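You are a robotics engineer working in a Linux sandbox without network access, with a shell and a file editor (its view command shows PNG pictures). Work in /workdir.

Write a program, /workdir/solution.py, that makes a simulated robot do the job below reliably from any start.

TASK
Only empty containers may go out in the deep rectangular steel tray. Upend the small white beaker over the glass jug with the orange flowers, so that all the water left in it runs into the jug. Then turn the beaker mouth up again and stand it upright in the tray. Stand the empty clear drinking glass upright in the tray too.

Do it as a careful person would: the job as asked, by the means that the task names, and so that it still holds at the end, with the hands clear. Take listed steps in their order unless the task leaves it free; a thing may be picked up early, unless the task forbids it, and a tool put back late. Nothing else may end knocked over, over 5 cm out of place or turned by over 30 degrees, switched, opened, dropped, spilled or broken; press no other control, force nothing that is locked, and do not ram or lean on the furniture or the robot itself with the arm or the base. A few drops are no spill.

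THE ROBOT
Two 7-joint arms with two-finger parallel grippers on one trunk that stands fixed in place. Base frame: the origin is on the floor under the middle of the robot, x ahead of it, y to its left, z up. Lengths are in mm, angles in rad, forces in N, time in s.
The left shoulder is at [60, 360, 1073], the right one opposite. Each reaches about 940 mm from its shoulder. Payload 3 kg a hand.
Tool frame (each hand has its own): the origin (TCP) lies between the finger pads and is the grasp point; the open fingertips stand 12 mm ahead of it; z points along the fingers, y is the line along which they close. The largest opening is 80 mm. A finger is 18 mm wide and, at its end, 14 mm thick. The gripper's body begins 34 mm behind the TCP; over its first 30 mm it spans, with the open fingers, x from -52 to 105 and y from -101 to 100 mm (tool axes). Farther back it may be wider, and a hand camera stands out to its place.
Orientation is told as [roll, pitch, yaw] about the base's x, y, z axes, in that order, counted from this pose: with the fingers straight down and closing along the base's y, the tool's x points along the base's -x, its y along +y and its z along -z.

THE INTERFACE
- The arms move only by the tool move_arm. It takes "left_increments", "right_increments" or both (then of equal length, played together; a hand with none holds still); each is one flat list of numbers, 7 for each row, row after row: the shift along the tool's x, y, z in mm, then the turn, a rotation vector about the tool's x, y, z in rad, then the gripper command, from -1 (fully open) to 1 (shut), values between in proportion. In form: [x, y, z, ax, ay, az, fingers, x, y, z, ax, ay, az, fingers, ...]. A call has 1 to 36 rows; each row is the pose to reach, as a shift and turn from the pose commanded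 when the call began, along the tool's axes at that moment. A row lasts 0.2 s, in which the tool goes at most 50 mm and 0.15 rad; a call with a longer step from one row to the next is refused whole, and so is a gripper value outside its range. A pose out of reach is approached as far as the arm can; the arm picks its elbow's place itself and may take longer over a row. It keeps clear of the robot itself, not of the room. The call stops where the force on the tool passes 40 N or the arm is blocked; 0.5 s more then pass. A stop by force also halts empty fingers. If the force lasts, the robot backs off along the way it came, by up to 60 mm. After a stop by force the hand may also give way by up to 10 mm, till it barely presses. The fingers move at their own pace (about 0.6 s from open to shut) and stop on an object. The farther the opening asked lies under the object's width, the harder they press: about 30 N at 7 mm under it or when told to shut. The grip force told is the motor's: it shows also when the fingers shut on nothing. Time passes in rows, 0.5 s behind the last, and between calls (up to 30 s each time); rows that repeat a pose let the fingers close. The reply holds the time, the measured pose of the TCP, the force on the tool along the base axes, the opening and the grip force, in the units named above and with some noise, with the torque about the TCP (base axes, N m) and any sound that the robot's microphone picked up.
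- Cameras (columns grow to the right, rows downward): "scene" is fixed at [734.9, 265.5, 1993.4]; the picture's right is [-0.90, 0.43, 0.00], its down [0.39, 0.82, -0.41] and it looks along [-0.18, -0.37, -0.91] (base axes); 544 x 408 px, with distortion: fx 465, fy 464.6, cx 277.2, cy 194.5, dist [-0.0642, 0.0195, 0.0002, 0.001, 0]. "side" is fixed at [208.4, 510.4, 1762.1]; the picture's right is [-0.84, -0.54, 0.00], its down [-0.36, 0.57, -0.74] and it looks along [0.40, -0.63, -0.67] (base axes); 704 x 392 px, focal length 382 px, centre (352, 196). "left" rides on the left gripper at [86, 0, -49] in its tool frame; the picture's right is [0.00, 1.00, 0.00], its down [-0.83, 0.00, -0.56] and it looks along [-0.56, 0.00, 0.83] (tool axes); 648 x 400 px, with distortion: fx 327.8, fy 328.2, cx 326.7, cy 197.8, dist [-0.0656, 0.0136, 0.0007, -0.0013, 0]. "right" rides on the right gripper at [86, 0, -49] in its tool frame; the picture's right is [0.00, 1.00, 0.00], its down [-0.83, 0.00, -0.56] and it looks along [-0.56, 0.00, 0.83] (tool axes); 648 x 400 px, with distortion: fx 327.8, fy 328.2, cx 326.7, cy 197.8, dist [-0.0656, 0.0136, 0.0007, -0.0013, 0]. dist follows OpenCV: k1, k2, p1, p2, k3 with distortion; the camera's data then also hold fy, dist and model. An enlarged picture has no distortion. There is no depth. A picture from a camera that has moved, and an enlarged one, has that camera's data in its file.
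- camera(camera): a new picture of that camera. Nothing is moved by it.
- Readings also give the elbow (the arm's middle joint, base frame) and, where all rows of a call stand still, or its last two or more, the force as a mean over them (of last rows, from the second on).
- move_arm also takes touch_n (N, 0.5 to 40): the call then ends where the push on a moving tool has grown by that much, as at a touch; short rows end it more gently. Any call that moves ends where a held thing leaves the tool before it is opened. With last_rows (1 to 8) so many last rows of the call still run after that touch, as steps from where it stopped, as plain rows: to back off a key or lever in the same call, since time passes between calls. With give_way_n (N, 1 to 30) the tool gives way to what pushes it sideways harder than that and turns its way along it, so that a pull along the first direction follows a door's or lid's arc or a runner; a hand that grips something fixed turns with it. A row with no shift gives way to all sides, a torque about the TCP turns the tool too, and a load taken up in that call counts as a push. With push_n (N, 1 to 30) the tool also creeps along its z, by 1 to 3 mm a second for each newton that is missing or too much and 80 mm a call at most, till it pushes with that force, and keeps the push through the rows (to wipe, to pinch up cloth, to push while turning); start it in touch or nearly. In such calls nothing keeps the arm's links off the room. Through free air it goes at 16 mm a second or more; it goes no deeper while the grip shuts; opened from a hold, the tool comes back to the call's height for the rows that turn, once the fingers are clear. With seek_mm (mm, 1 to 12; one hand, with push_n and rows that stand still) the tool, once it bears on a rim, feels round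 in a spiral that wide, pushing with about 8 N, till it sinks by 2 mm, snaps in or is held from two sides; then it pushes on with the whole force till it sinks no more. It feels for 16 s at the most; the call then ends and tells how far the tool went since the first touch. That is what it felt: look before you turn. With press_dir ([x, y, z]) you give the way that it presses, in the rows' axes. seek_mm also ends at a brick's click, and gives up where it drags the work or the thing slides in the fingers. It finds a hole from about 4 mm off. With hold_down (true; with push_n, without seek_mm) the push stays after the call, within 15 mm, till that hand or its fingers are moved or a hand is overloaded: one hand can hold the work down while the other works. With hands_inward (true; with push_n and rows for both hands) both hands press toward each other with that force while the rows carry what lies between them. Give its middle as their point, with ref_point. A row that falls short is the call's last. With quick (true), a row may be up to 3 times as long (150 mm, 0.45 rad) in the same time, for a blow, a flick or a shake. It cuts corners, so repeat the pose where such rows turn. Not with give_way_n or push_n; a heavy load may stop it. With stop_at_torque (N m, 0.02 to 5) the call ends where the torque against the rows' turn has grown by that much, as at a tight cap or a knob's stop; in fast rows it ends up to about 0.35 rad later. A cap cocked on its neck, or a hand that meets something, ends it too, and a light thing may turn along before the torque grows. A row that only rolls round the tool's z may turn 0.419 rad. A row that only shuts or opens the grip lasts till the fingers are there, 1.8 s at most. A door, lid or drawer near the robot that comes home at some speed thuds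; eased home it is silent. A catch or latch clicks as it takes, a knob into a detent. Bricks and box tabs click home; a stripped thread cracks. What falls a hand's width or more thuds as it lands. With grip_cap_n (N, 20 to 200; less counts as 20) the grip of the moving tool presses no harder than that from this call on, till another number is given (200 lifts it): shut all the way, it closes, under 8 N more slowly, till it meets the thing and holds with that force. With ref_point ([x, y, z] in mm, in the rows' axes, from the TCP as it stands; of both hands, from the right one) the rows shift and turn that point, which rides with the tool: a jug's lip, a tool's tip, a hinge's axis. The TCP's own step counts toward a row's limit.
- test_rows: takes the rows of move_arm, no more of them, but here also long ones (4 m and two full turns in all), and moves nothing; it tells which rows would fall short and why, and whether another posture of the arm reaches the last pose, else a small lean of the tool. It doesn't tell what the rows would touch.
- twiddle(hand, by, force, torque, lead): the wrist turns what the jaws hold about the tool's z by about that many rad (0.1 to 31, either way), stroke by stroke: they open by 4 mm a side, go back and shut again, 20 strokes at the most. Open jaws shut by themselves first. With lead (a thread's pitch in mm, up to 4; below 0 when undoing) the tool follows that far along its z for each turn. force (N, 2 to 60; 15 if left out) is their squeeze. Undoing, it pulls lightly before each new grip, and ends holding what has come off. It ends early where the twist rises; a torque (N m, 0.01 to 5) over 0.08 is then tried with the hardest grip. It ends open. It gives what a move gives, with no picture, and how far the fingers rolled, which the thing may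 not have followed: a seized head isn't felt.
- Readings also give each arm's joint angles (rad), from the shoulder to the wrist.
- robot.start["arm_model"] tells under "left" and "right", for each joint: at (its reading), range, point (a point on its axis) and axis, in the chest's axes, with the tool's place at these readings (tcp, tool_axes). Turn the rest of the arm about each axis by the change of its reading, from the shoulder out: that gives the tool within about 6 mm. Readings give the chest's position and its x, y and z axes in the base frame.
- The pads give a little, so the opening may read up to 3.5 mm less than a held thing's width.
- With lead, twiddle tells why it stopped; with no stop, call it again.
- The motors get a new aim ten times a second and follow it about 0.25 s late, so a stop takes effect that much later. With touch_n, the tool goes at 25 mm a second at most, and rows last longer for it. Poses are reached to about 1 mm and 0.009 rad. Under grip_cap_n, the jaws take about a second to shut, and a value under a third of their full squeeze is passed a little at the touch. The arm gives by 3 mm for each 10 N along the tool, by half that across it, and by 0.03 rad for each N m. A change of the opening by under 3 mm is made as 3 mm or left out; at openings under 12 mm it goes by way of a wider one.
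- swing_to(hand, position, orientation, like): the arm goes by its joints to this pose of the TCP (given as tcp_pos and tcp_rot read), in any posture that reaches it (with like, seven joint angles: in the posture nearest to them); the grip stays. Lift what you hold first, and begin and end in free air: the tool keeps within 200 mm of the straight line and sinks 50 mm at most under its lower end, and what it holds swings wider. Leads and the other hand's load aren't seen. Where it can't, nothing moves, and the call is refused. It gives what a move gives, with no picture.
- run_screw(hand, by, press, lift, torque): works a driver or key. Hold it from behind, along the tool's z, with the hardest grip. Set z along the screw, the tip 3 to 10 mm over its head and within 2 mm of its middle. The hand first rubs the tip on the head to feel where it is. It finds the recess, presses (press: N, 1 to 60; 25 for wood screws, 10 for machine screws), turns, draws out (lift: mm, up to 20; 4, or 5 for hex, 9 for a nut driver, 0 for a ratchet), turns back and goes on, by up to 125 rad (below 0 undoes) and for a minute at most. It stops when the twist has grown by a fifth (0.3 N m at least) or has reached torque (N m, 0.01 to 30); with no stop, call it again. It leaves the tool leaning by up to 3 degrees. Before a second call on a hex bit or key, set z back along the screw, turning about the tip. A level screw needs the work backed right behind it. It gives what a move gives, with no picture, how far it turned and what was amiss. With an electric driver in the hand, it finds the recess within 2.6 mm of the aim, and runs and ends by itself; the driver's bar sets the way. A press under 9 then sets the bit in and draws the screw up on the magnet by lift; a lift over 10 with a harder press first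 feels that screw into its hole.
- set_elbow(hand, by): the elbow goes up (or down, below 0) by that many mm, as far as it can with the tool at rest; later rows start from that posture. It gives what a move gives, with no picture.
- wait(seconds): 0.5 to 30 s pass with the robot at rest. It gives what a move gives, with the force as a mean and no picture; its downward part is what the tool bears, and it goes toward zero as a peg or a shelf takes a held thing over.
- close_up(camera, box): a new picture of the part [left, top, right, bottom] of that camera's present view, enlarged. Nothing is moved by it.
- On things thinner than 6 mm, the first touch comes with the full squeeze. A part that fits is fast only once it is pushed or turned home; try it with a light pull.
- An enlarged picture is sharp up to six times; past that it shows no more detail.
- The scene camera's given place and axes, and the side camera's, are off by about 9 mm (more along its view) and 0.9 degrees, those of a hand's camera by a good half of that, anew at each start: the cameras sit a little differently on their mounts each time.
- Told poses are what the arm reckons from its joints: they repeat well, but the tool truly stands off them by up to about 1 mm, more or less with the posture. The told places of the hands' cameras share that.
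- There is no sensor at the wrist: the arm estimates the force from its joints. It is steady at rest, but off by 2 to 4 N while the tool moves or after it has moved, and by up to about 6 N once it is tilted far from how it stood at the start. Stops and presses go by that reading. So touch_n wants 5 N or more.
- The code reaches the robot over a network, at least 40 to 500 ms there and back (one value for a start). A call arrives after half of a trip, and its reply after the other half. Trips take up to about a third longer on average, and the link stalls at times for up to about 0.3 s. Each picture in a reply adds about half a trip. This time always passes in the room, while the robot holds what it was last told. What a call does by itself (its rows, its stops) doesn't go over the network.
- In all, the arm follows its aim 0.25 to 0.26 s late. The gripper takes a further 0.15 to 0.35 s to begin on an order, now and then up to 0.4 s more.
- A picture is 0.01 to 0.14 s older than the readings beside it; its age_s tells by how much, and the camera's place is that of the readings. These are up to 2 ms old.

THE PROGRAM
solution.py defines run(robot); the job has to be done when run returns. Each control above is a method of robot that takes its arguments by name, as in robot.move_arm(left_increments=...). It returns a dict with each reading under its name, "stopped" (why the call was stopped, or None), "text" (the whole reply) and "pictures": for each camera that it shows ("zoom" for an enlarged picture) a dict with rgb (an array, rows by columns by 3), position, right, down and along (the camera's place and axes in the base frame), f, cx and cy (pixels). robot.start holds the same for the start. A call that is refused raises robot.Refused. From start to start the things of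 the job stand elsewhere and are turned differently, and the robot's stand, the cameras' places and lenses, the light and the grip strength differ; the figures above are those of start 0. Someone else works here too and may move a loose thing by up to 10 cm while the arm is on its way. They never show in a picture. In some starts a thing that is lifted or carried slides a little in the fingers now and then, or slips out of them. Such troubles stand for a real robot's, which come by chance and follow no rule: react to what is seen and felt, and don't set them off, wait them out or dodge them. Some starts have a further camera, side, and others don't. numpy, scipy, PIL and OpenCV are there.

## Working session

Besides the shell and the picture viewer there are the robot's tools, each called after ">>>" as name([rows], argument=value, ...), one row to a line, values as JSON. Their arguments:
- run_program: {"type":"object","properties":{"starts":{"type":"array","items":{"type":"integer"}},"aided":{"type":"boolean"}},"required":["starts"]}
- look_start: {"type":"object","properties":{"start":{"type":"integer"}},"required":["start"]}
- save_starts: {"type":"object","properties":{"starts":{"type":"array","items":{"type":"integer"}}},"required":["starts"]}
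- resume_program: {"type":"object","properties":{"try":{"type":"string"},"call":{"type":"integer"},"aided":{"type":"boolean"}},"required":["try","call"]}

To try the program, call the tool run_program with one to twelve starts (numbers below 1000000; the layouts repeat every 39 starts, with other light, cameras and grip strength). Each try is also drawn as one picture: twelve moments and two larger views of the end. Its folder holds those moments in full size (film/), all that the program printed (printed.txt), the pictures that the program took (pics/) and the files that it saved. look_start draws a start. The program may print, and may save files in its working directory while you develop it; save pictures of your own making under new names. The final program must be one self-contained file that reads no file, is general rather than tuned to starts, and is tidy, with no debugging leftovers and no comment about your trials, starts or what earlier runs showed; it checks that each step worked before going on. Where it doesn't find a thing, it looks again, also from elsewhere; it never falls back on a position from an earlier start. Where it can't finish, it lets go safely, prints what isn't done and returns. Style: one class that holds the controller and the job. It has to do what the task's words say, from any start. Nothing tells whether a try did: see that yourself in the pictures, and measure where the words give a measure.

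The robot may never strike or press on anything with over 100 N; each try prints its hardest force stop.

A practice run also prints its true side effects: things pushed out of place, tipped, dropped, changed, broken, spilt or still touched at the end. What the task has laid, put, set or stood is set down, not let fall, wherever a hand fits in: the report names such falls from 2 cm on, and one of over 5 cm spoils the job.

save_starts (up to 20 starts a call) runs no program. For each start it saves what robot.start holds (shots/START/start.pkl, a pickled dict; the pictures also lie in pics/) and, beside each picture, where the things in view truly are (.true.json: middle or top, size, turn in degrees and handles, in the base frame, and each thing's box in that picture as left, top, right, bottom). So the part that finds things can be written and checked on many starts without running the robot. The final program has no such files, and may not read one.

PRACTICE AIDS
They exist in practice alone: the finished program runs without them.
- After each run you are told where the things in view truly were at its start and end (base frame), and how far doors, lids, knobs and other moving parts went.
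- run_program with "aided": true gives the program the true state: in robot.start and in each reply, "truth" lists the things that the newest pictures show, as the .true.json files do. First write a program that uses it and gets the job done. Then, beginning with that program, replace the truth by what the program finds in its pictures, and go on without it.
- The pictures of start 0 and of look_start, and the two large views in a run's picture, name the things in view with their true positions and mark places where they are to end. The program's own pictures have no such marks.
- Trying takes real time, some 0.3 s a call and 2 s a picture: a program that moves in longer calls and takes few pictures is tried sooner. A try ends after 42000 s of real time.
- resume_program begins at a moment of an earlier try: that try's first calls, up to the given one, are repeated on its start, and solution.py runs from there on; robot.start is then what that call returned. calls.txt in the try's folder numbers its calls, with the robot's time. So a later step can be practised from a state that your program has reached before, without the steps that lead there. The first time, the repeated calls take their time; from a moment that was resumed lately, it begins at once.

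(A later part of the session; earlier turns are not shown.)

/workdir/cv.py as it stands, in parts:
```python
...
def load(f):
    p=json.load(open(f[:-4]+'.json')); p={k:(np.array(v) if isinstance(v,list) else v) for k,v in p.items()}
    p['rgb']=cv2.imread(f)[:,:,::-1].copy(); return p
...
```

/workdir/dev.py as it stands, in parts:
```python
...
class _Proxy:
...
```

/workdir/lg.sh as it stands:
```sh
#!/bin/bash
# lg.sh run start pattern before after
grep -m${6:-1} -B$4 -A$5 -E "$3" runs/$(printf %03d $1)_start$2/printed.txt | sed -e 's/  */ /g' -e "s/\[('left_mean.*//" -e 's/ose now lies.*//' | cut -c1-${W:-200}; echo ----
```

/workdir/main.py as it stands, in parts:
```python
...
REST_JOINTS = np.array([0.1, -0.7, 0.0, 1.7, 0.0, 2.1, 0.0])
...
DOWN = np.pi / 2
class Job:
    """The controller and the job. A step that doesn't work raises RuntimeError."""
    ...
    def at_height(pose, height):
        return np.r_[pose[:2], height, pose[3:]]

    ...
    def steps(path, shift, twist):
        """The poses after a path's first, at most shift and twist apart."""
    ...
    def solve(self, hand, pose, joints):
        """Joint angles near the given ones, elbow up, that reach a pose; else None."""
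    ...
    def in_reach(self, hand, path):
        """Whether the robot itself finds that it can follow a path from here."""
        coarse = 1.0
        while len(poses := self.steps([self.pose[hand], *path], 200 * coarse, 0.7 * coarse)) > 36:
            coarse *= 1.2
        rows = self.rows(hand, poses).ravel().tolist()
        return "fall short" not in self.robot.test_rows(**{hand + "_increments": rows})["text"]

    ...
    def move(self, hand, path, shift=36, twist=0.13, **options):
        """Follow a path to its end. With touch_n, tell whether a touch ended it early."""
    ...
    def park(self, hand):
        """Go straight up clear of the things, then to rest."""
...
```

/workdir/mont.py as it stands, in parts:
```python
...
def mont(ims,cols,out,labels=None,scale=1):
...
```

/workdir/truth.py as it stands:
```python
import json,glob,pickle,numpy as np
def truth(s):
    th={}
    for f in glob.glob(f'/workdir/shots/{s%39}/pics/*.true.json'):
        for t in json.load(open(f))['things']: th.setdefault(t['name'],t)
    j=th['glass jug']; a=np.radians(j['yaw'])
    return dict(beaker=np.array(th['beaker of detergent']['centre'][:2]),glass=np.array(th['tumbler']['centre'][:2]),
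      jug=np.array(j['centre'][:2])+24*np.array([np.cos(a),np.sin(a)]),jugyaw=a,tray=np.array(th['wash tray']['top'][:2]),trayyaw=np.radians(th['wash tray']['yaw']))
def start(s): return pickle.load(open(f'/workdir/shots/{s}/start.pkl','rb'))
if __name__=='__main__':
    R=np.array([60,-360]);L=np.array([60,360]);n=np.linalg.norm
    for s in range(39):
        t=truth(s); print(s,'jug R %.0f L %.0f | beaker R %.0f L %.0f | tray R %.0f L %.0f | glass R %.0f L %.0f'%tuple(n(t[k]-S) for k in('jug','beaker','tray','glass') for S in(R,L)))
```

View /workdir/runs/010_start23/film.png

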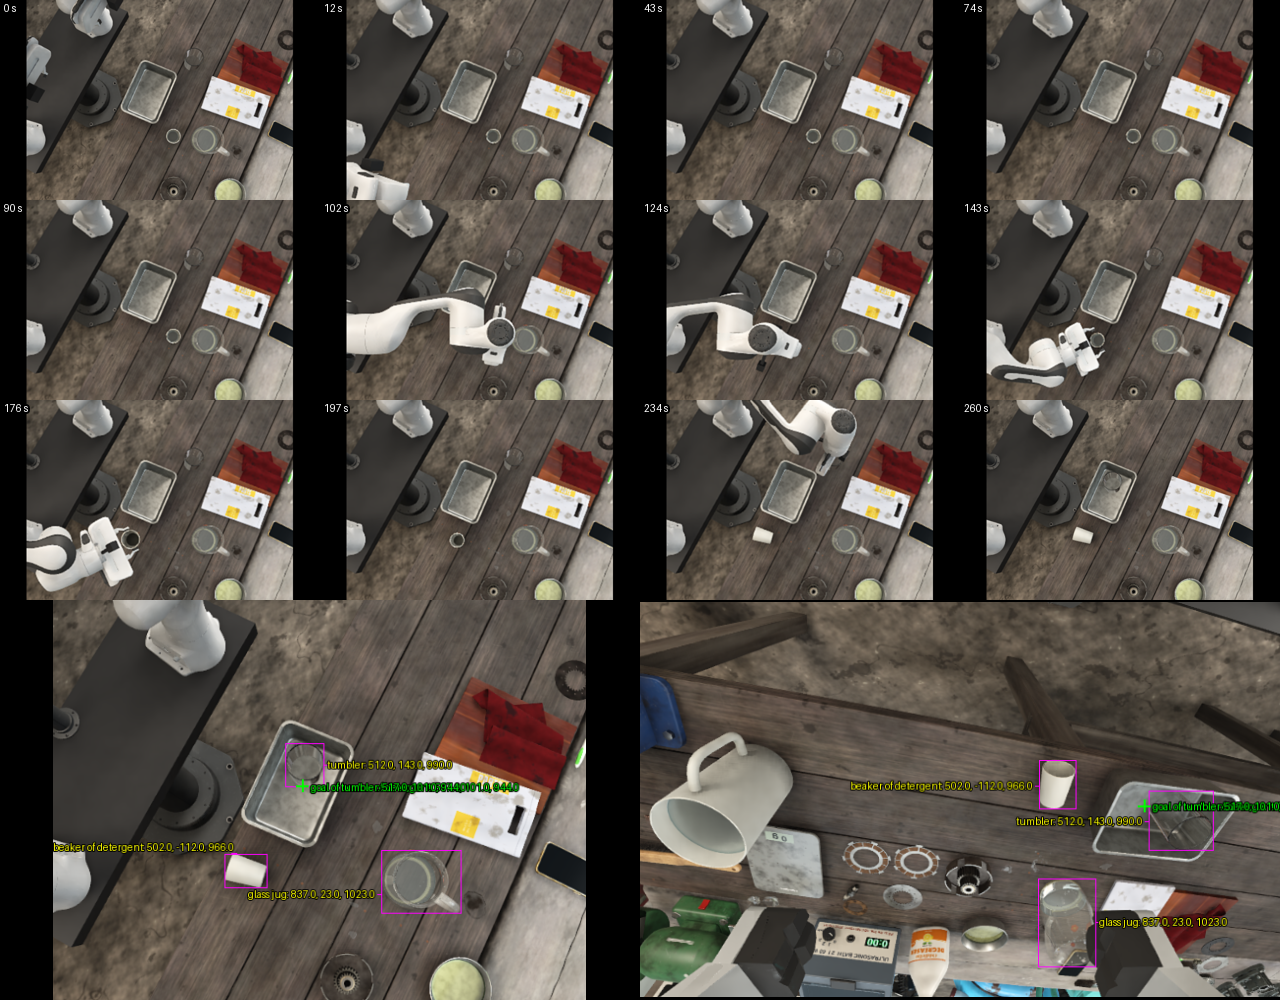

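```bash
cd /workdir && ./lg.sh 10 19 Trouble 5 5; ./lg.sh 10 28 Trouble 5 7; W=330 ./lg.sh 10 22 Trouble 4 3; ./lg.sh 10 36 Trouble 5 8; grep -h TEST runs/010_start{9,36}/printed.txt | cut -c1-230 | sed -n '1p;6p;8p'; cat > cl.py <<'E'
import sys,glob,numpy as np,cv2
from truth import truth; from mont import mont
ims=[];lab=[]
for d in sorted(glob.glob(f'runs/{int(sys.argv[1]):03d}_*')):
    s=int(d.split('start')[1]); t=truth(s); P=np.load(d+'/clutter.npy'); H=np.zeros((125,225))
    np.maximum.at(H,(((P[:,0]-200)/8).astype(int).clip(0,124),((P[:,1]+900)/8).astype(int)),P[:,2]-940)
    im=cv2.resize(cv2.applyColorMap(H.astype('u1'),cv2.COLORMAP_TURBO)[:,:,::-1],None,fx=2,fy=2,interpolation=0); px=lambda p:(int((p[1]+900)/4),int((p[0]-200)/4))
    for k,r in (('beaker',29),('glass',40),('jug',60)): cv2.circle(im,px(t[k]),r//4,(255,255,255))
    cv2.polylines(im,[np.array([px(t['tray']+[z.real,z.imag]) for z in np.array([119+84j,119-84j,-119-84j,-119+84j])*np.exp(1j*t['trayyaw'])])],1,(255,255,255))
    ims.append(im); lab.append(s)
mont(ims,4,'v/a.png',lab)
E
python cl.py 10
```

```text
 mv 218 r [ 630.59 -258.21 1063. 0.18 1.57 0. ] e0.6 q [ 0.44 0.1 -0.28 1.96 0.03 1.07 -0.02] F [-0.5, -1.2, -1.8] w 79.9 
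 gs beaker ri, [(0.09, 623, -276), (0.02, 644, -283), (0.01, 655, -243)]
 gs beaker ri,sc, [(0.17, 611, -220), (0.11, 618, -275), (0.08, 665, -252)]
 gs beaker ri,sc,si, [(0.17, 611, -220), (0.11, 618, -275), (0.08, 665, -252)]
 gs beaker ri,sc,si,le, [(0.17, 611, -220), (0.16, 596, -259), (0.11, 618, -275)]
Trouble: the beaker is not seen where it was expected.
 mv 224 r [ 300. -330. 1430. 0.2 1.57 0. ] e1.5 q [ 0.47 -0.7 -0.15 1.72 -0.11 2.11 0.11] F [-1.4, -1.1, -0.5] w 79.9 
 gs tray ri,le,sc,si, [(2.75, 693, 40), (0.5, 651, 14), (0.48, 631, 58)]
BEL tray sup 2.74 [693.81 40.44] err [-0.19 -0.56] yaw -15
 gs beaker ri,le,sc,si, [(2.27, 650, -348), (0.22, 626, -348), (0.21, 732, -297)]
BEL beaker sup 2.27 [ 650.25 -348.1 ] err [ 0.25 -1.1 ] yaw 0
----
 mv 244 l [ 507.33 357.55 1135. 0.08 1.57 0. ] e2.5 q [ 1.6 1.12 -2.09 2.19 0.9 1.69 -0.67] F [-0.6, 0.6, -1.9] w 40.2 
 mv 245 l [ 527.27 359.09 1080. 0.08 1.57 0. ] e0.5 q [ 1.57 1.13 -1.97 2.23 0.99 1.59 -0.67] F [-1.4, -0.2, -2.6] w 40.2 
 gs glass le, [(0.32, 557, 415), (0.07, 538, 339)]
 gs glass le,sc, [(0.82, 558, 415), (0.13, 461, 454), (0.07, 538, 339)]
 gs glass le,sc,si, [(1.44, 559, 416), (0.13, 461, 454), (0.07, 487, 351)]
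Trouble: the glass is not seen where it was expected.
 mv 249 l [ 300. 330. 1430. -0.2 1.57 -0. ] e1.7 q [ 1.86 0.94 -2.73 1.67 0.45 2.31 -0.91] F [-0.3, 0.1, -0.8] w 40.2 
 mv 250 l [ 300. 330. 1430. -0.2 1.57 -0. ] e1.5 q [ 1.86 0.94 -2.73 1.67 0.46 2.31 -0.91] F [-0.2, -1.2, -2.0] w 80.0 
 gs tray ri,le,sc,si, [(2.96, 514, 95), (0.94, 470, 91), (0.81, 514, 63)]
BEL tray sup 2.96 [514.6 95.49] err [-0.4 0.49] yaw -84
 gs glass le,sc,si, [(1.87, 560, 416), (0.15, 562, 492), (0.09, 502, 472)]
BEL glass sup 1.87 [560.28 416.47] err [0.28 0.47] yaw 0
 gs glass le,sc,si, [(1.86, 560, 416), (0.14, 562, 491), (0.09, 502, 471)]
----
BEL jug sup 0.55 [922.04 106.24] err [-4.34 -4.16] yaw 0
 mv 143 l [ 945.35 134.69 1230. -0.69 0.25 -2.75] e0.5 q [-0.02 0.96 0.59 0.79 0.55 0.34 1.68] F [5.0, -3.7, 2.3] w 54.6 
 mv 150 l [ 939.02 126.96 1230. -0.69 0.23 -1.18] e0.3 q [-0.17 1.02 0.92 0.9 0.12 0.24 0.28] F [5.5, -2.7, 1.8] w 54.4 
 mv 155 l [ 922.3 115.4 1249.5 -0.69 -0.04 -0.2 ] e0.0 q [-0.32 1.29 1.44 1.04 -0.34 -0.03 -0.75] F [6.8, -3.3, 3.4] w 54.4 RAISED mething outside); the commanded pose is now the measured one [('the left forearm leant on something, up to 40 N', ''), ('hardest press of base, trunk or arm so far', '39 N'), ('stops so far', 1), ('s
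Trouble: the left arm stopped: stopped in row 17 (left hand): the arm was blocked (forearm on something outside); the commanded pose is now the measured one.
 mv 167 l [ 446.86 -363.21 1230. -1.33 0.25 -3.14] e2.1 q [ 0.51 0.62 0.91 1.44 1.05 -0.11 1.63] F [4.9, -4.7, 1.3] w 54.4 [('hardest press of base, trunk or arm so far', '39 N'), ('stops so far', 1)]
 mv 170 l [ 446.86 -363.21 1016.99 -1.33 0.25 -3.14] e1.2 q [ 0.27 1.4 1.45 1.59 0.47 -0.52 1.37] F [5.8, -4.0, 0.5] w 54.4 [('hardest press of base, trunk or arm so far', '39 N'), ('stops so far', 1)]
 mv 174 l [ 447.3 -363.1 992.1 -1.33 0.25 -3.14] e0.0 q [ 0.27 1.46 1.45 1.59 0.41 -0.53 1.36] F [5.9, -4.9, 1.5] w 54.4 True 
----
 mv 183 r [ 359.16 -271.47 1135. 1.49 1.57 0. ] e1.0 q [ 0.48 -0.81 -0.15 2.61 -0.11 1.34 -1.09] F [-0.3, -0.2, -0.5] w 79.8 
 mv 184 r [ 360.82 -251.53 1063. 1.49 1.57 0. ] e0.3 q [ 0.5 -0.74 -0.14 2.75 -0.11 1.13 -1.05] F [-0.5, 1.0, -0.7] w 79.8 
 gs beaker ri, [(0.77, 349, -291), (0.16, 330, -229), (0.1, 373, -226)]
 gs beaker ri,sc, [(0.77, 349, -291), (0.16, 330, -229), (0.16, 374, -225)]
 gs beaker ri,sc,si, [(0.92, 351, -292), (0.24, 390, -223), (0.23, 328, -226)]
Trouble: the beaker is not seen where it was expected.
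 mv 188 r [ 300. -330. 1430. 0.2 1.57 0. ] e1.0 q [ 0.08 -0.69 0.02 1.72 0.02 2.1 -0.1 ] F [-1.6, 0.9, -2.3] w 79.8 
 gs tray ri,le,sc,si, [(2.9, 389, -118), (1.1, 353, -119), (0.53, 447, -117)]
BEL tray sup 2.90 [ 389.44 -118.63] err [ 1.44 -0.63] yaw 0
 gs beaker ri,sc,si, [(1.49, 325, -348), (0.51, 481, -174), (0.43, 297, -175)]
BEL beaker sup 1.49 [ 325.27 -348.8 ] err [ 1.27 -0.8 ] yaw 0
 gs beaker ri,sc,si, [(1.52, 325, -348), (0.23, 345, -230), (0.21, 342, -310)]
BEL beaker sup 1.52 [ 325.38 -348.75] err [ 1.38 -0.75] yaw 0
 TEST left hand would fall short: row 4, 5, 6, 7 (row 4: the arm would meet the other arm; short by 121.0 mm and 0.157 rad; another posture of the arm reaches the last pose)
----
  TEST left hand would fall short: row 8, 12, 13, 14, 15, 16, 17, 18, 19, 20, 21, 22, 23, 24, 25 (row 8: the arm is stretched; short by 52.0 mm and 3.875 rad; another posture of the arm reaches the last pose)
  TEST left hand would fall short: row 8, 13 (row 8: the arm is stretched; short by 65.0 mm and 4.782 rad; another posture of the arm reaches the last pose)
  TEST left hand would fall short: row 4, 5, 6, 7 (row 4: the arm would meet the other arm; short by 121.0 mm and 0.157 rad; another posture of the arm reaches the last pose)
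```

View /workdir/v/a.png

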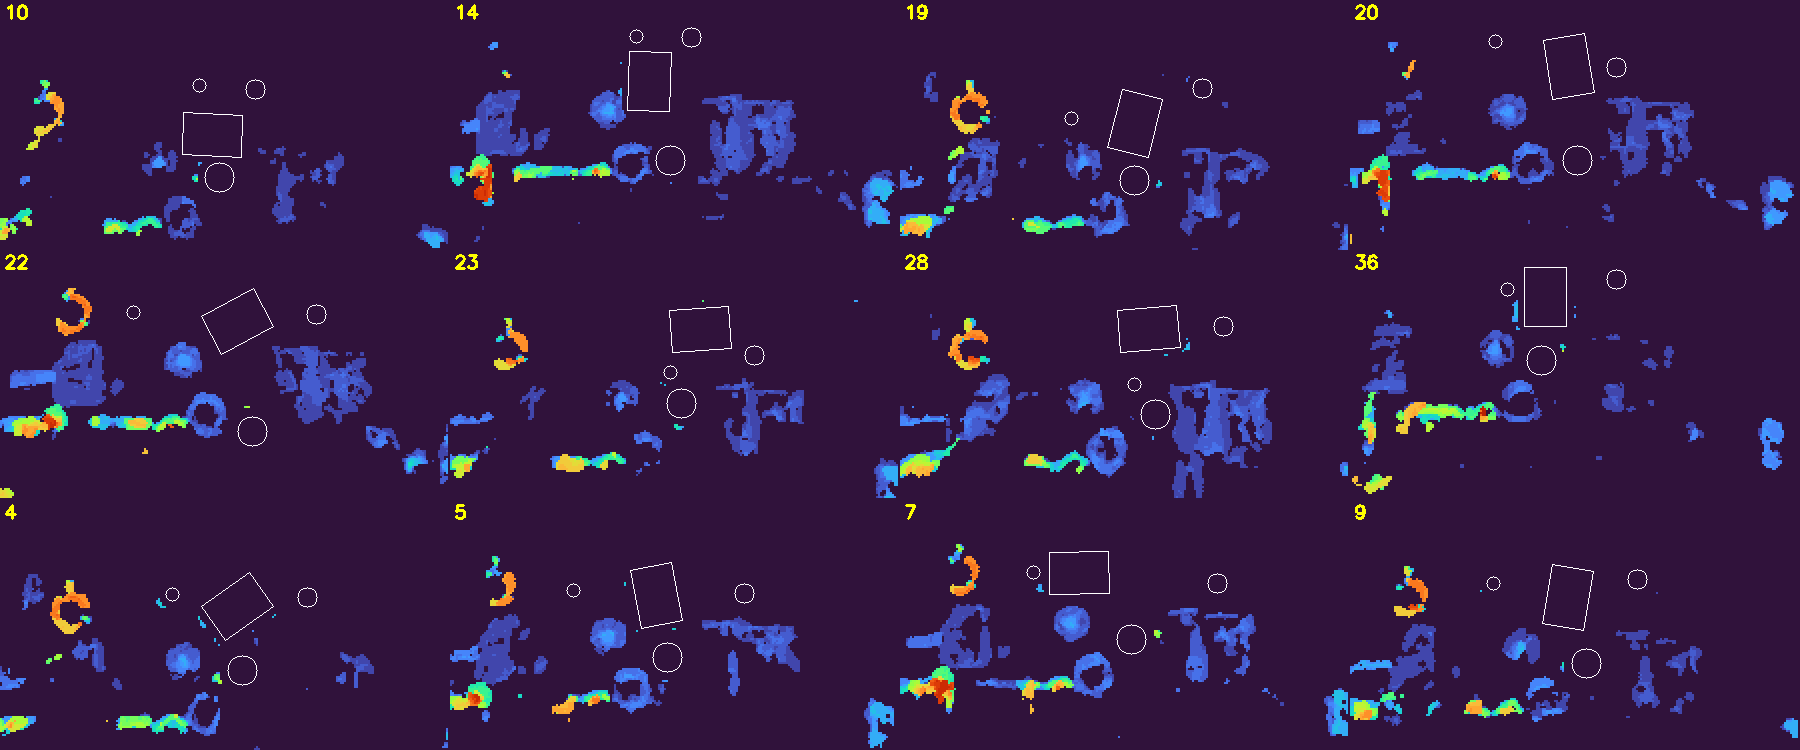

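```bash
cd /workdir && cat > qs.py <<'E'
import sys,re
for s in sys.argv[2:]:
    L=open(f'runs/{int(sys.argv[1]):03d}_start{s}/printed.txt').read().splitlines(); i=next(k for k,l in enumerate(L) if l.startswith('POUR')); print(s,re.sub(' +',' ',L[i]))
    M=[l for l in L[i:] if l.startswith('  mv')]
    for k in (0,1,4,6,8,9,10,12,14,15):
        if k<len(M): print('  ',k,re.sub(' +',' ',re.sub(r' F .*','',M[k][9:])))
E
python qs.py 10 22 28 19 9 14 10
```

```text
22 POUR ('left', array([ 449.6 , -364.99, 991.99, -1.33, 0.25, -3.14]), (-0.4, 0))
   0 l [ 435.67 -308.55 1250. -1.33 0.25 -2.36] e1.2 q [ 0.14 0.57 1.25 1.7 0.88 -0.18 0.97]
   1 l [ 435.67 -308.55 1086.99 -1.33 0.25 -3.14] e1.4 q [ 0.09 1.24 1.54 1.83 0.6 -0.57 1.39]
   4 l [ 446.86 -363.21 991.99 -1.33 0.25 -3.14] e0.6 q [ 0.29 1.35 1.3 1.62 0.24 -0.5 1.69]
   6 l [ 914.72 138.6 1230. -0.68 0.25 -3.14] e2.9 q [-0.14 0.79 0.68 1.1 0.76 0.22 1.86]
   8 l [ 939.02 126.96 1230. -0.69 0.23 -1.18] e0.3 q [-0.17 1.02 0.92 0.9 0.12 0.24 0.28]
   9 l [ 922.3 115.4 1249.5 -0.69 -0.04 -0.2 ] e0.0 q [-0.32 1.29 1.44 1.04 -0.34 -0.03 -0.75]
   10 l [ 446.86 -363.21 1230. -1.33 0.25 -3.14] e2.1 q [ 0.51 0.62 0.91 1.44 1.05 -0.11 1.63]
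   12 l [ 447.3 -363.1 992.1 -1.33 0.25 -3.14] e0.0 q [ 0.27 1.46 1.45 1.59 0.41 -0.53 1.36]
   14 l [ 300. 330. 1430. -0.2 1.57 -0. ] e1.6 q [ 0.85 -0.75 -0.28 1.71 -0.23 2.15 0.32]
   15 l [ 434.95 -307.82 1250. -1.33 0.25 -2.36] e0.4 q [1.01 0.27 0.12 1.59 1.72 0.2 0.55]
28 POUR ('left', array([555.64, 519.15, 991.99, -0.75, 0.25, -3.14]), (-0.4, 0))
   0 l [ 512.94 558.59 1250. -0.75 0.25 -2.36] e0.4 q [ 0.36 -0.6 -0.93 2.3 0.96 1.03 0.58]
   1 l [ 512.94 558.59 1086.99 -0.75 0.25 -3.14] e1.0 q [ 0.5 -0.34 -1.22 2.44 1.22 1.09 0.9 ]
   4 l [554.66 518.75 991.99 -0.75 0.25 -3.14] e0.7 q [ 1.24 -0.38 -1.83 2.42 1.37 0.94 0.67]
   6 l [ 853.65 149.22 1230. -0.69 0.25 -3.14] e3.2 q [ 0.76 0.53 -0.7 1.42 1.86 0.64 1.46]
   8 l [ 877.26 142.71 1230. -0.69 0.23 -1.18] e0.4 q [ 0.81 0.7 -0.88 1.29 1.95 0.71 -0.4 ]
   9 l [ 860.22 122.03 1230. -0.69 -0.1 -0. ] e0.5 q [ 0.93 0.7 -0.97 1.45 2.56 0.85 -2.05]
   10 l [ 554.66 518.75 1230. -0.75 0.25 -3.14] e1.4 q [ 0.43 -0.5 -0.9 2.3 1.1 0.95 1.3 ]
   12 l [555.6 517.7 992.5 -0.75 0.25 -3.14] e0.0 q [ 1.26 -0.37 -1.85 2.42 1.38 0.96 0.67]
   14 l [ 512.9 557.15 1086.99 -0.75 0.25 -3.14] e0.4 q [ 1.04 0.34 -1.92 2.42 1.58 1.67 0.83]
   15 l [ 300. 330. 1430. -0.2 1.57 -0. ] e0.4 q [ 1.68 0.99 -2.73 1.64 0.52 2.39 -1.04]
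19 POUR ('left', array([ 609.49, -256.93, 991.99, -1.09, 0.25, -3.14]), (-0.3, 12))
   0 l [ 582.82 -205.27 1250. -1.09 0.25 -2.36] e1.0 q [ 0.18 0.4 0.88 1.57 1.51 -0.01 0.52]
   1 l [ 582.82 -205.27 1086.99 -1.09 0.25 -3.14] e1.1 q [0.19 0.58 0.78 1.58 2.48 0.17 0.21]
   4 l [ 608.7 -255.01 991.99 -1.09 0.25 -3.14] e0.5 q [0.39 0.84 0.61 1.35 2.5 0.21 0.12]
   6 l [ 903.4 73.46 1230. -0.66 0.25 -3.14] e1.4 q [ 0.42 0.75 -0.13 0.99 1.4 0.35 1.76]
   8 l [ 926.01 63.81 1230. -0.66 0.23 -1.18] e1.4 q [ 0.35 0.92 -0.02 0.75 1.16 0.35 -0.02]
   9 l [ 909.64 42.6 1230. -0.66 -0.1 -0. ] e0.7 q [ 0.2 0.91 0.39 0.76 1.97 0.25 -2.26]
   10 l [ 608.7 -255.01 1230. -1.09 0.25 -3.14] e3.2 q [0.76 0.48 0.2 1.35 1.58 0.13 1.44]
   12 l [ 608.6 -255.5 992.4 -1.09 0.25 -3.14] e0.0 q [0.78 0.72 0.09 1.42 2.48 0.37 0.51]
   14 l [ 581.94 -203.84 1086.99 -1.09 0.25 -3.14] e1.4 q [0.71 0.42 0.14 1.68 2.39 0.35 0.61]
   15 l [ 300. 330. 1430. -0.2 1.57 -0. ] e1.3 q [ 0.71 -0.72 -0.24 1.7 -0.18 2.14 0.23]
9 POUR ('left', array([ 529.94, -327.99, 991.99, -0.12, 0.25, 3.14]), (0.75, 0))
   0 l [ 472.21 -321.14 1250. -0.12 0.25 2.36] e1.4 q [ 0.81 0.55 0.56 1.3 -1.66 1.21 -0.66]
   1 l [ 472.21 -321.14 1086.99 -0.12 0.25 3.14] e0.8 q [ 0.86 0.65 0.46 1.48 -1.79 1.18 -1.15]
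   4 l [ 529.18 -326.45 991.99 -0.12 0.25 3.14] e1.0 q [ 0.87 0.86 0.37 1.33 -1.89 1.11 -1.07]
   6 l [ 841.26 26.51 1230. 0.37 0.25 3.14] e1.7 q [ 0.37 0.66 0.26 1.11 -1.55 0.95 -1.52]
   8 l [ 864.77 17.52 1230. 0.37 0.23 1.18] e0.2 q [ 0.38 0.8 0.27 0.9 -1.56 0.96 0.37]
   9 l [ 855.08 42.5 1230. 0.37 -0.1 0. ] e0.8 q [ 0.4 0.68 0.17 1.17 -1.99 1. 1.96]
   10 l [ 529.18 -326.45 1230. -0.12 0.25 3.14] e1.7 q [ 0.8 0.65 0.51 1.17 -1.68 1.13 -1.49]
   12 l [ 529.7 -326.3 991.8 -0.12 0.25 3.14] e0.0 q [ 0.86 0.87 0.39 1.32 -1.89 1.12 -1.07]
   14 l [ 471.97 -319.45 1086.99 -0.12 0.25 3.14] e1.0 q [ 0.88 0.64 0.43 1.48 -1.77 1.17 -1.14]
   15 l [ 300. 330. 1430. -0.2 1.57 -0. ] e0.6 q [ 0.29 -0.69 -0.07 1.72 -0.05 2.1 0.01]
14 POUR ('right', array([ 342.78, -155.04, 991.99, -0.33, 0.25, -3.14]), (-0.75, 0))
   0 r [ 287.82 -136.1 1250. -0.33 0.25 -2.36] e0.8 q [ 0.83 -0.98 0.42 2.72 -1.01 1.29 -0.65]
   1 r [ 287.82 -136.1 1086.99 -0.33 0.25 -3.14] e0.7 q [ 0.89 -0.74 0.5 2.94 -1.09 1.24 -0.96]
   4 r [ 340.87 -154.27 991.99 -0.33 0.25 -3.14] e1.3 q [ 0.65 -0.41 0.52 2.95 -1.41 1.14 -0.6 ]
   6 r [ 829.32 0.79 1230. -0.34 0.25 -3.14] e2.0 q [ 0.47 0.65 0.14 1.11 -1.48 0.92 -1.53]
   8 r [ 848.2 11.33 1230. -0.33 0.23 -1.18] e1.0 q [ 0.52 0.77 0.07 0.93 -1.42 0.89 0.37]
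   9 r [ 839.46 -14. 1230. -0.33 -0.1 -0. ] e0.7 q [ 0.63 0.66 -0.13 1.19 -1.85 0.92 2.01]
   10 r [ 340.87 -154.27 1230. -0.33 0.25 -3.14] e1.5 q [ 0.8 -0.94 0.28 2.77 -1.18 1.18 -1.37]
   12 r [ 340.87 -154.27 983.99 -0.33 0.25 -3.14] e0.3 q [ 0.64 -0.38 0.53 2.95 -1.43 1.14 -0.56]
   14 r [ 285.91 -135.33 1086.99 -0.33 0.25 -3.14] e0.6 q [ 0.9 -0.73 0.5 2.93 -1.07 1.26 -0.97]
   15 r [ 300. -330. 1430. 0.2 1.57 0. ] e1.0 q [ 0.48 -0.7 -0.15 1.71 -0.11 2.12 0.12]
10 POUR ('right', array([ 537.16, -103.51, 991.99, 0.95, 0.25, 3.14]), (0.3, 6))
   0  [ 503.17 -150.68 1250. 0.95 0.25 2.36] e0.8 q [ 0.32 -0.6 0.03 2.52 1.67 0.59 0.52]
   1 r [ 503.17 -150.68 1086.99 0.95 0.25 3.14] e0.8 q [ 0.37 -0.37 -0.05 2.67 2.11 0.71 0.7 ]
   4 r [ 535.72 -102.63 991.99 0.95 0.25 3.14] e1.3 q [ 0.39 -0.01 -0.02 2.55 2.35 0.85 0.43]
   6 r [ 898.01 -55.09 1230. 0.68 0.25 3.14] e1.6 q [ 0.42 0.76 -0.1 0.98 1.36 0.34 1.78]
   8 r [ 920.62 -44.18 1230. 0.68 0.23 1.18] e0.2 q [0.36 0.93 0. 0.73 1.11 0.34 0.02]
   9 r [ 903.78 -23.34 1230. 0.68 -0.1 0. ] e0.5 q [ 0.19 0.93 0.49 0.74 1.89 0.22 -2.27]
   10 r [ 535.72 -102.63 1230. 0.95 0.25 3.14] e0.6 q [ 0.42 -0.41 0.04 2.4 1.83 0.5 1.16]
   12 r [ 535.72 -102.63 983.99 0.95 0.25 3.14] e0.6 q [0.35 0.01 0.02 2.55 2.37 0.85 0.41]
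   14 r [ 501.73 -149.79 1086.99 0.95 0.25 3.14] e1.3 q [ 0.33 -0.38 -0.01 2.68 2.11 0.72 0.72]
   15 r [ 300. -330. 1430. 0.2 1.57 0. ] e0.4 q [ 0.13 -0.68 -0. 1.72 -0.01 2.1 -0.07]
```

View /workdir/runs/010_start22/film.png

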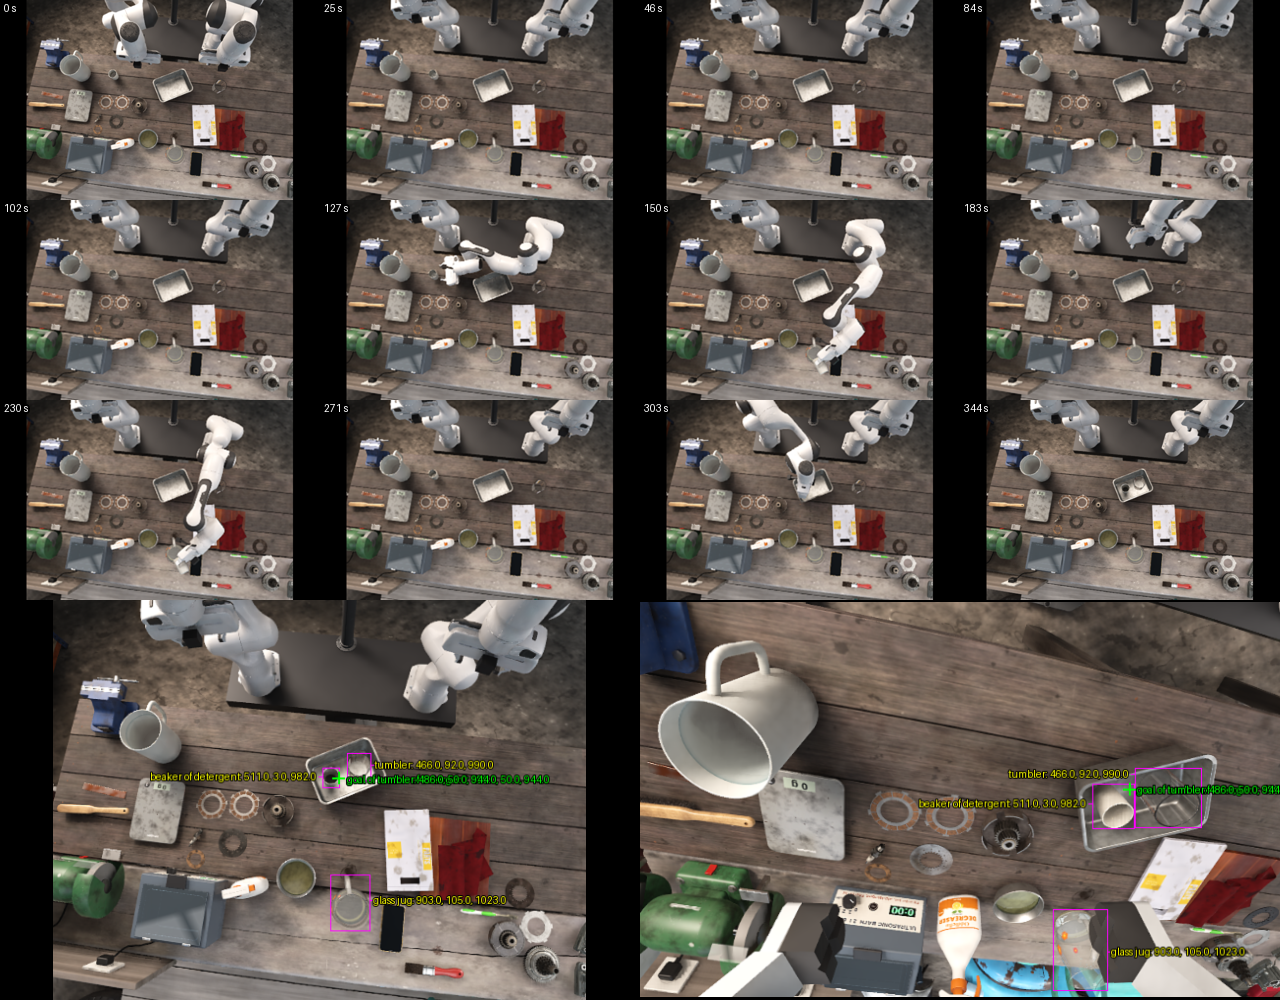

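```bash
cd /workdir && cat main.py dev.py > solution.py && cat >> solution.py <<'E'
def run(robot):
    j=Job(_Proxy(robot)); j.park('left'); j.park('right')
    def show(t,h): R=j.reading; print(t,R['time_s'],R[h+'_tcp_pos'],R[h+'_joint angles'],R[h+'_elbow'],R['stopped'])
    def elbow(h):
        try: j.reading=robot.set_elbow(hand=h,by=200); show('ELB',h)
        except robot.Refused as e: print('ELB refused',e)
    def swing(h,q):
        try: j.reading=robot.swing_to(hand=h,position=j.reading[h+'_tcp_pos'],orientation=j.reading[h+'_tcp_rot'],like=list(map(float,q))); show('SW %s'%q,h)
        except robot.Refused as e: print('SW refused',e)
    def plan(h,p):
        q=REST_JOINTS
        for s in j.steps([j.rest[h],p],60,.35): q=j.solve(h,s,q)
        return q
    elbow('right'); elbow('right')
    for x in (325,300,280):
        p=np.array([x,-360,1105,0,DOWN,0.]); 
        try:
            j.move('right',[p]); print(j.in_reach('right',[j.at_height(p,992)])); j.move('right',[j.at_height(p,992)],shift=20)
        except RuntimeError as e: print(e)
    j.park('right'); swing('right',plan('right',j.rest['right']))
    for p in ([435,-308,1250,-1.33,.25,-2.36],[513,558,1250,-.75,.25,-2.36]):
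        p=np.array(p); j.move('left',[p]); elbow('left'); swing('left',plan('left',p))
        j.move('left',[np.r_[p[:2],1090,p[3:5],-np.pi]])
        j.move('left',[np.r_[p[:2],1230,p[3:5],-np.pi],np.array([903,73,1230,-.66,.25,-np.pi])]); elbow('left')
        j.move('left',[np.array([926,64,1230,-.66,.23,-1.18])]); elbow('left')
        j.move('left',[np.array([903,73,1230,-.66,.25,-np.pi]),p]); j.park('left'); swing('left',plan('left',j.rest['left']))
    print(' '*3000)
E
```

```text
(no output)
```

>>> run_program(starts=[10], aided=true)

```text
start 10: the program ran to its end; ended at 107 s after 39 calls; force stops 0; side effects: none; picture: runs/011_start10/film.png
truly, at the start (base frame, mm): beaker of detergent middle [540.0, -101.0, 978.0], turned 5.0 degrees; glass jug middle [910.0, -45.0, 1023.0], turned 88.0 degrees; wash tray top [740.0, -50.0, 944.0], turned -92.0 degrees; tumbler middle [558.0, 120.0, 986.0], turned -108.0 degrees
truly, at the end (base frame, mm): beaker of detergent middle [540.0, -101.0, 978.0], turned 5.0 degrees; glass jug middle [910.0, -45.0, 1023.0], turned 88.0 degrees; wash tray top [740.0, -50.0, 944.0], turned -92.0 degrees; tumbler middle [558.0, 120.0, 986.0], turned -108.0 degrees
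truly, parts that move: degreaser spray trigger turns from 0 (shut) to 20 (open) degrees: -0 at the start, -0 to -0 on the way, -0 at the end
```

```bash
cd /workdir && sed -e 's/  */ /g' -e 's/ F \[.*w [0-9.]*//' runs/011_start10/printed.txt | cut -c1-220; grep -n -E "21[0-9]\.[0-9]" runs/010_start23/calls.txt | cut -c1-120 | tail -8
```

```text
 mv 2 l [ 300. 330. 1430. -0.2 1.57 -0. ] e0.7 q [ 0.48 -0.7 -0.15 1.72 -0.11 2.12 0.11] 
 mv 4 r [ 300. -330. 1430. 0.2 1.57 0. ] e0.6 q [ 0.18 -0.68 -0.02 1.72 -0.01 2.1 -0.05] 
ELB 5.0 [300.2, -329.6, 1429.6] [0.176, -0.679, -0.021, 1.716, -0.016, 2.107, -0.051] [-72.2, -385.0, 1371.0] None
ELB 5.8 [300.2, -329.6, 1429.6] [0.176, -0.679, -0.021, 1.716, -0.016, 2.107, -0.051] [-72.2, -385.0, 1371.0] None
 mv 8 r [ 325. -360. 1105. 0. 1.57 0. ] e0.7 q [ 0.07 -0.98 -0.06 2.77 -0.05 1.34 0.05] 
True
 mv 10 r [ 325. -360. 992. 0. 1.57 0. ] e0.3 q [ 0.07 -0.88 -0.09 3.02 -0.08 1. 0.07] 
 mv 12 r [ 300. -360. 1105. 0. 1.57 0. ] e0.7 q [ 0.08 -1.09 -0.06 2.82 -0.06 1.41 0.06] 
True
 mv 14 r [ 300. -360. 992. 0. 1.57 0. ] e1.4 q [ 0.65 -1.24 -0.73 3.03 -0.7 1.32 0.58] 
 mv 15 r [ 280. -360. 1105. 0. 1.57 0. ] e0.9 q [ 0.72 -1.34 -0.48 2.82 -0.48 1.63 0.57] 
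True
 mv 18 r [ 280. -360. 992. 0. 1.57 0. ] e1.4 q [-0.91 -1.64 0.93 3.03 0.94 1.71 -0.82] 
 mv 22 r [ 300. -330. 1430. 0.2 1.57 0. ] e1.0 q [-1.09 -0.87 0.39 1.68 0.39 2.25 -0.76] 
SW [ 0.12 -0.68 0. 1.72 0. 2.11 -0.07] 24.5 [300.2, -331.2, 1430.5] [0.12, -0.684, -0.003, 1.719, 0.005, 2.1, -0.075] [-75.0, -375.8, 1370.0] None
 mv 33 l [ 435. -308. 1250. -1.33 0.25 -2.36] e0.6 q [0.57 0.33 0.66 1.58 1.65 0.07 0.48] 
ELB 34.2 [434.9, -307.7, 1250.5] [0.571, 0.33, 0.658, 1.58, 1.649, 0.075, 0.487] [171.0, 228.9, 1351.3] None
SW [1.11 0.27 0. 1.59 1.76 0.21 0.54] 36.0 [435.2, -307.3, 1250.7] [1.122, 0.271, -0.012, 1.595, 1.765, 0.216, 0.538] [132.0, 212.9, 1355.0] None
 mv 38 l [ 435. -308. 1090. -1.33 0.25 -3.14] e0.9 q [1.03 0.41 0.05 1.69 2.38 0.36 0.64] 
 mv 43 l [ 903. 73. 1230. -0.66 0.25 -3.14] e4.7 q [ 0.49 0.79 -0.28 0.95 1.46 0.41 1.8 ] 
ELB 43.8 [906.1, 69.8, 1229.1] [0.49, 0.791, -0.274, 0.949, 1.461, 0.41, 1.798] [317.9, 248.1, 1238.9] None
 mv 48 l [ 926. 64. 1230. -0.66 0.23 -1.18] e0.7 q [ 0.45 0.93 -0.26 0.74 1.38 0.4 -0.06] 
ELB 49.0 [926.1, 65.0, 1229.6] [0.243, 0.915, 0.232, 0.78, 0.916, 0.272, 0.033] [345.8, 270.2, 1202.0] None
 mv 56 l [ 435. -308. 1250. -1.33 0.25 -2.36] e1.5 q [0.6 0.32 0.63 1.58 1.63 0.07 0.51] 
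 mv 65 l [ 300. 330. 1430. -0.2 1.57 -0. ] e0.6 q [ 0.49 -0.7 -0.15 1.72 -0.11 2.12 0.12] 
SW [ 0.12 -0.68 0. 1.72 0. 2.11 -0.08] 66.4 [299.9, 330.2, 1429.1] [0.117, -0.682, 0.002, 1.721, 0.003, 2.105, -0.073] [-73.9, 376.1, 1369.8] None
 mv 74 l [ 513. 558. 1250. -0.75 0.25 -2.36] e1.1 q [ 0.13 -0.46 -0.78 2.28 1.1 1.17 0.52] 
ELB 75.1 [512.7, 557.5, 1250.7] [-0.353, -0.333, -0.393, 2.264, 1.251, 1.349, 0.449] [20.0, 379.2, 1397.2] None
SW [-0.81 -0.3 0. 2.26 1.34 1.47 0.42] 76.5 [512.9, 557.6, 1251.1] [-0.773, -0.302, -0.033, 2.255, 1.335, 1.463, 0.422] [46.9, 351.1, 1399.0] None
 mv 78 l [ 513. 558. 1090. -0.75 0.25 -3.14] e0.6 q [-0.75 -0.1 -0.04 2.42 1.4 1.38 0.85] 
 mv 84 l [ 903. 73. 1230. -0.66 0.25 -3.14] e5.6 q [0.19 0.76 0.29 1.03 1.03 0.23 1.86] 
ELB 84.4 [902.2, 71.4, 1225.4] [0.19, 0.763, 0.29, 1.023, 1.028, 0.227, 1.862] [326.0, 285.1, 1247.1] None
 mv 88 l [ 926. 64. 1230. -0.66 0.23 -1.18] e1.0 q [0.11 0.94 0.52 0.82 0.56 0.21 0.17] 
ELB 89.0 [926.0, 63.8, 1230.1] [0.11, 0.944, 0.518, 0.819, 0.564, 0.213, 0.173] [352.1, 287.0, 1200.1] None
 mv 97 l [ 513. 558. 1250. -0.75 0.25 -2.36] e1.7 q [-0.81 -0.3 -0. 2.26 1.34 1.46 0.42] 
 mv 105 l [ 300. 330. 1430. -0.2 1.57 -0. ] e2.3 q [-0.59 -0.76 0.27 1.72 0.23 2.15 -0.46] 
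SW [ 0.12 -0.68 0. 1.72 0. 2.11 -0.08] 107.2 [298.7, 330.2, 1428.2] [0.117, -0.689, 0.003, 1.73, 0.003, 2.1, -0.075] [-75.9, 376.0, 1369.1] None
 
109:109 210.2 s move_arm
110:110 212.2 s move_arm
111:111 214.0 s move_arm
112:112 217.7 s move_arm
113:113 219.3 s move_arm
114:114 219.5 s close_up
```

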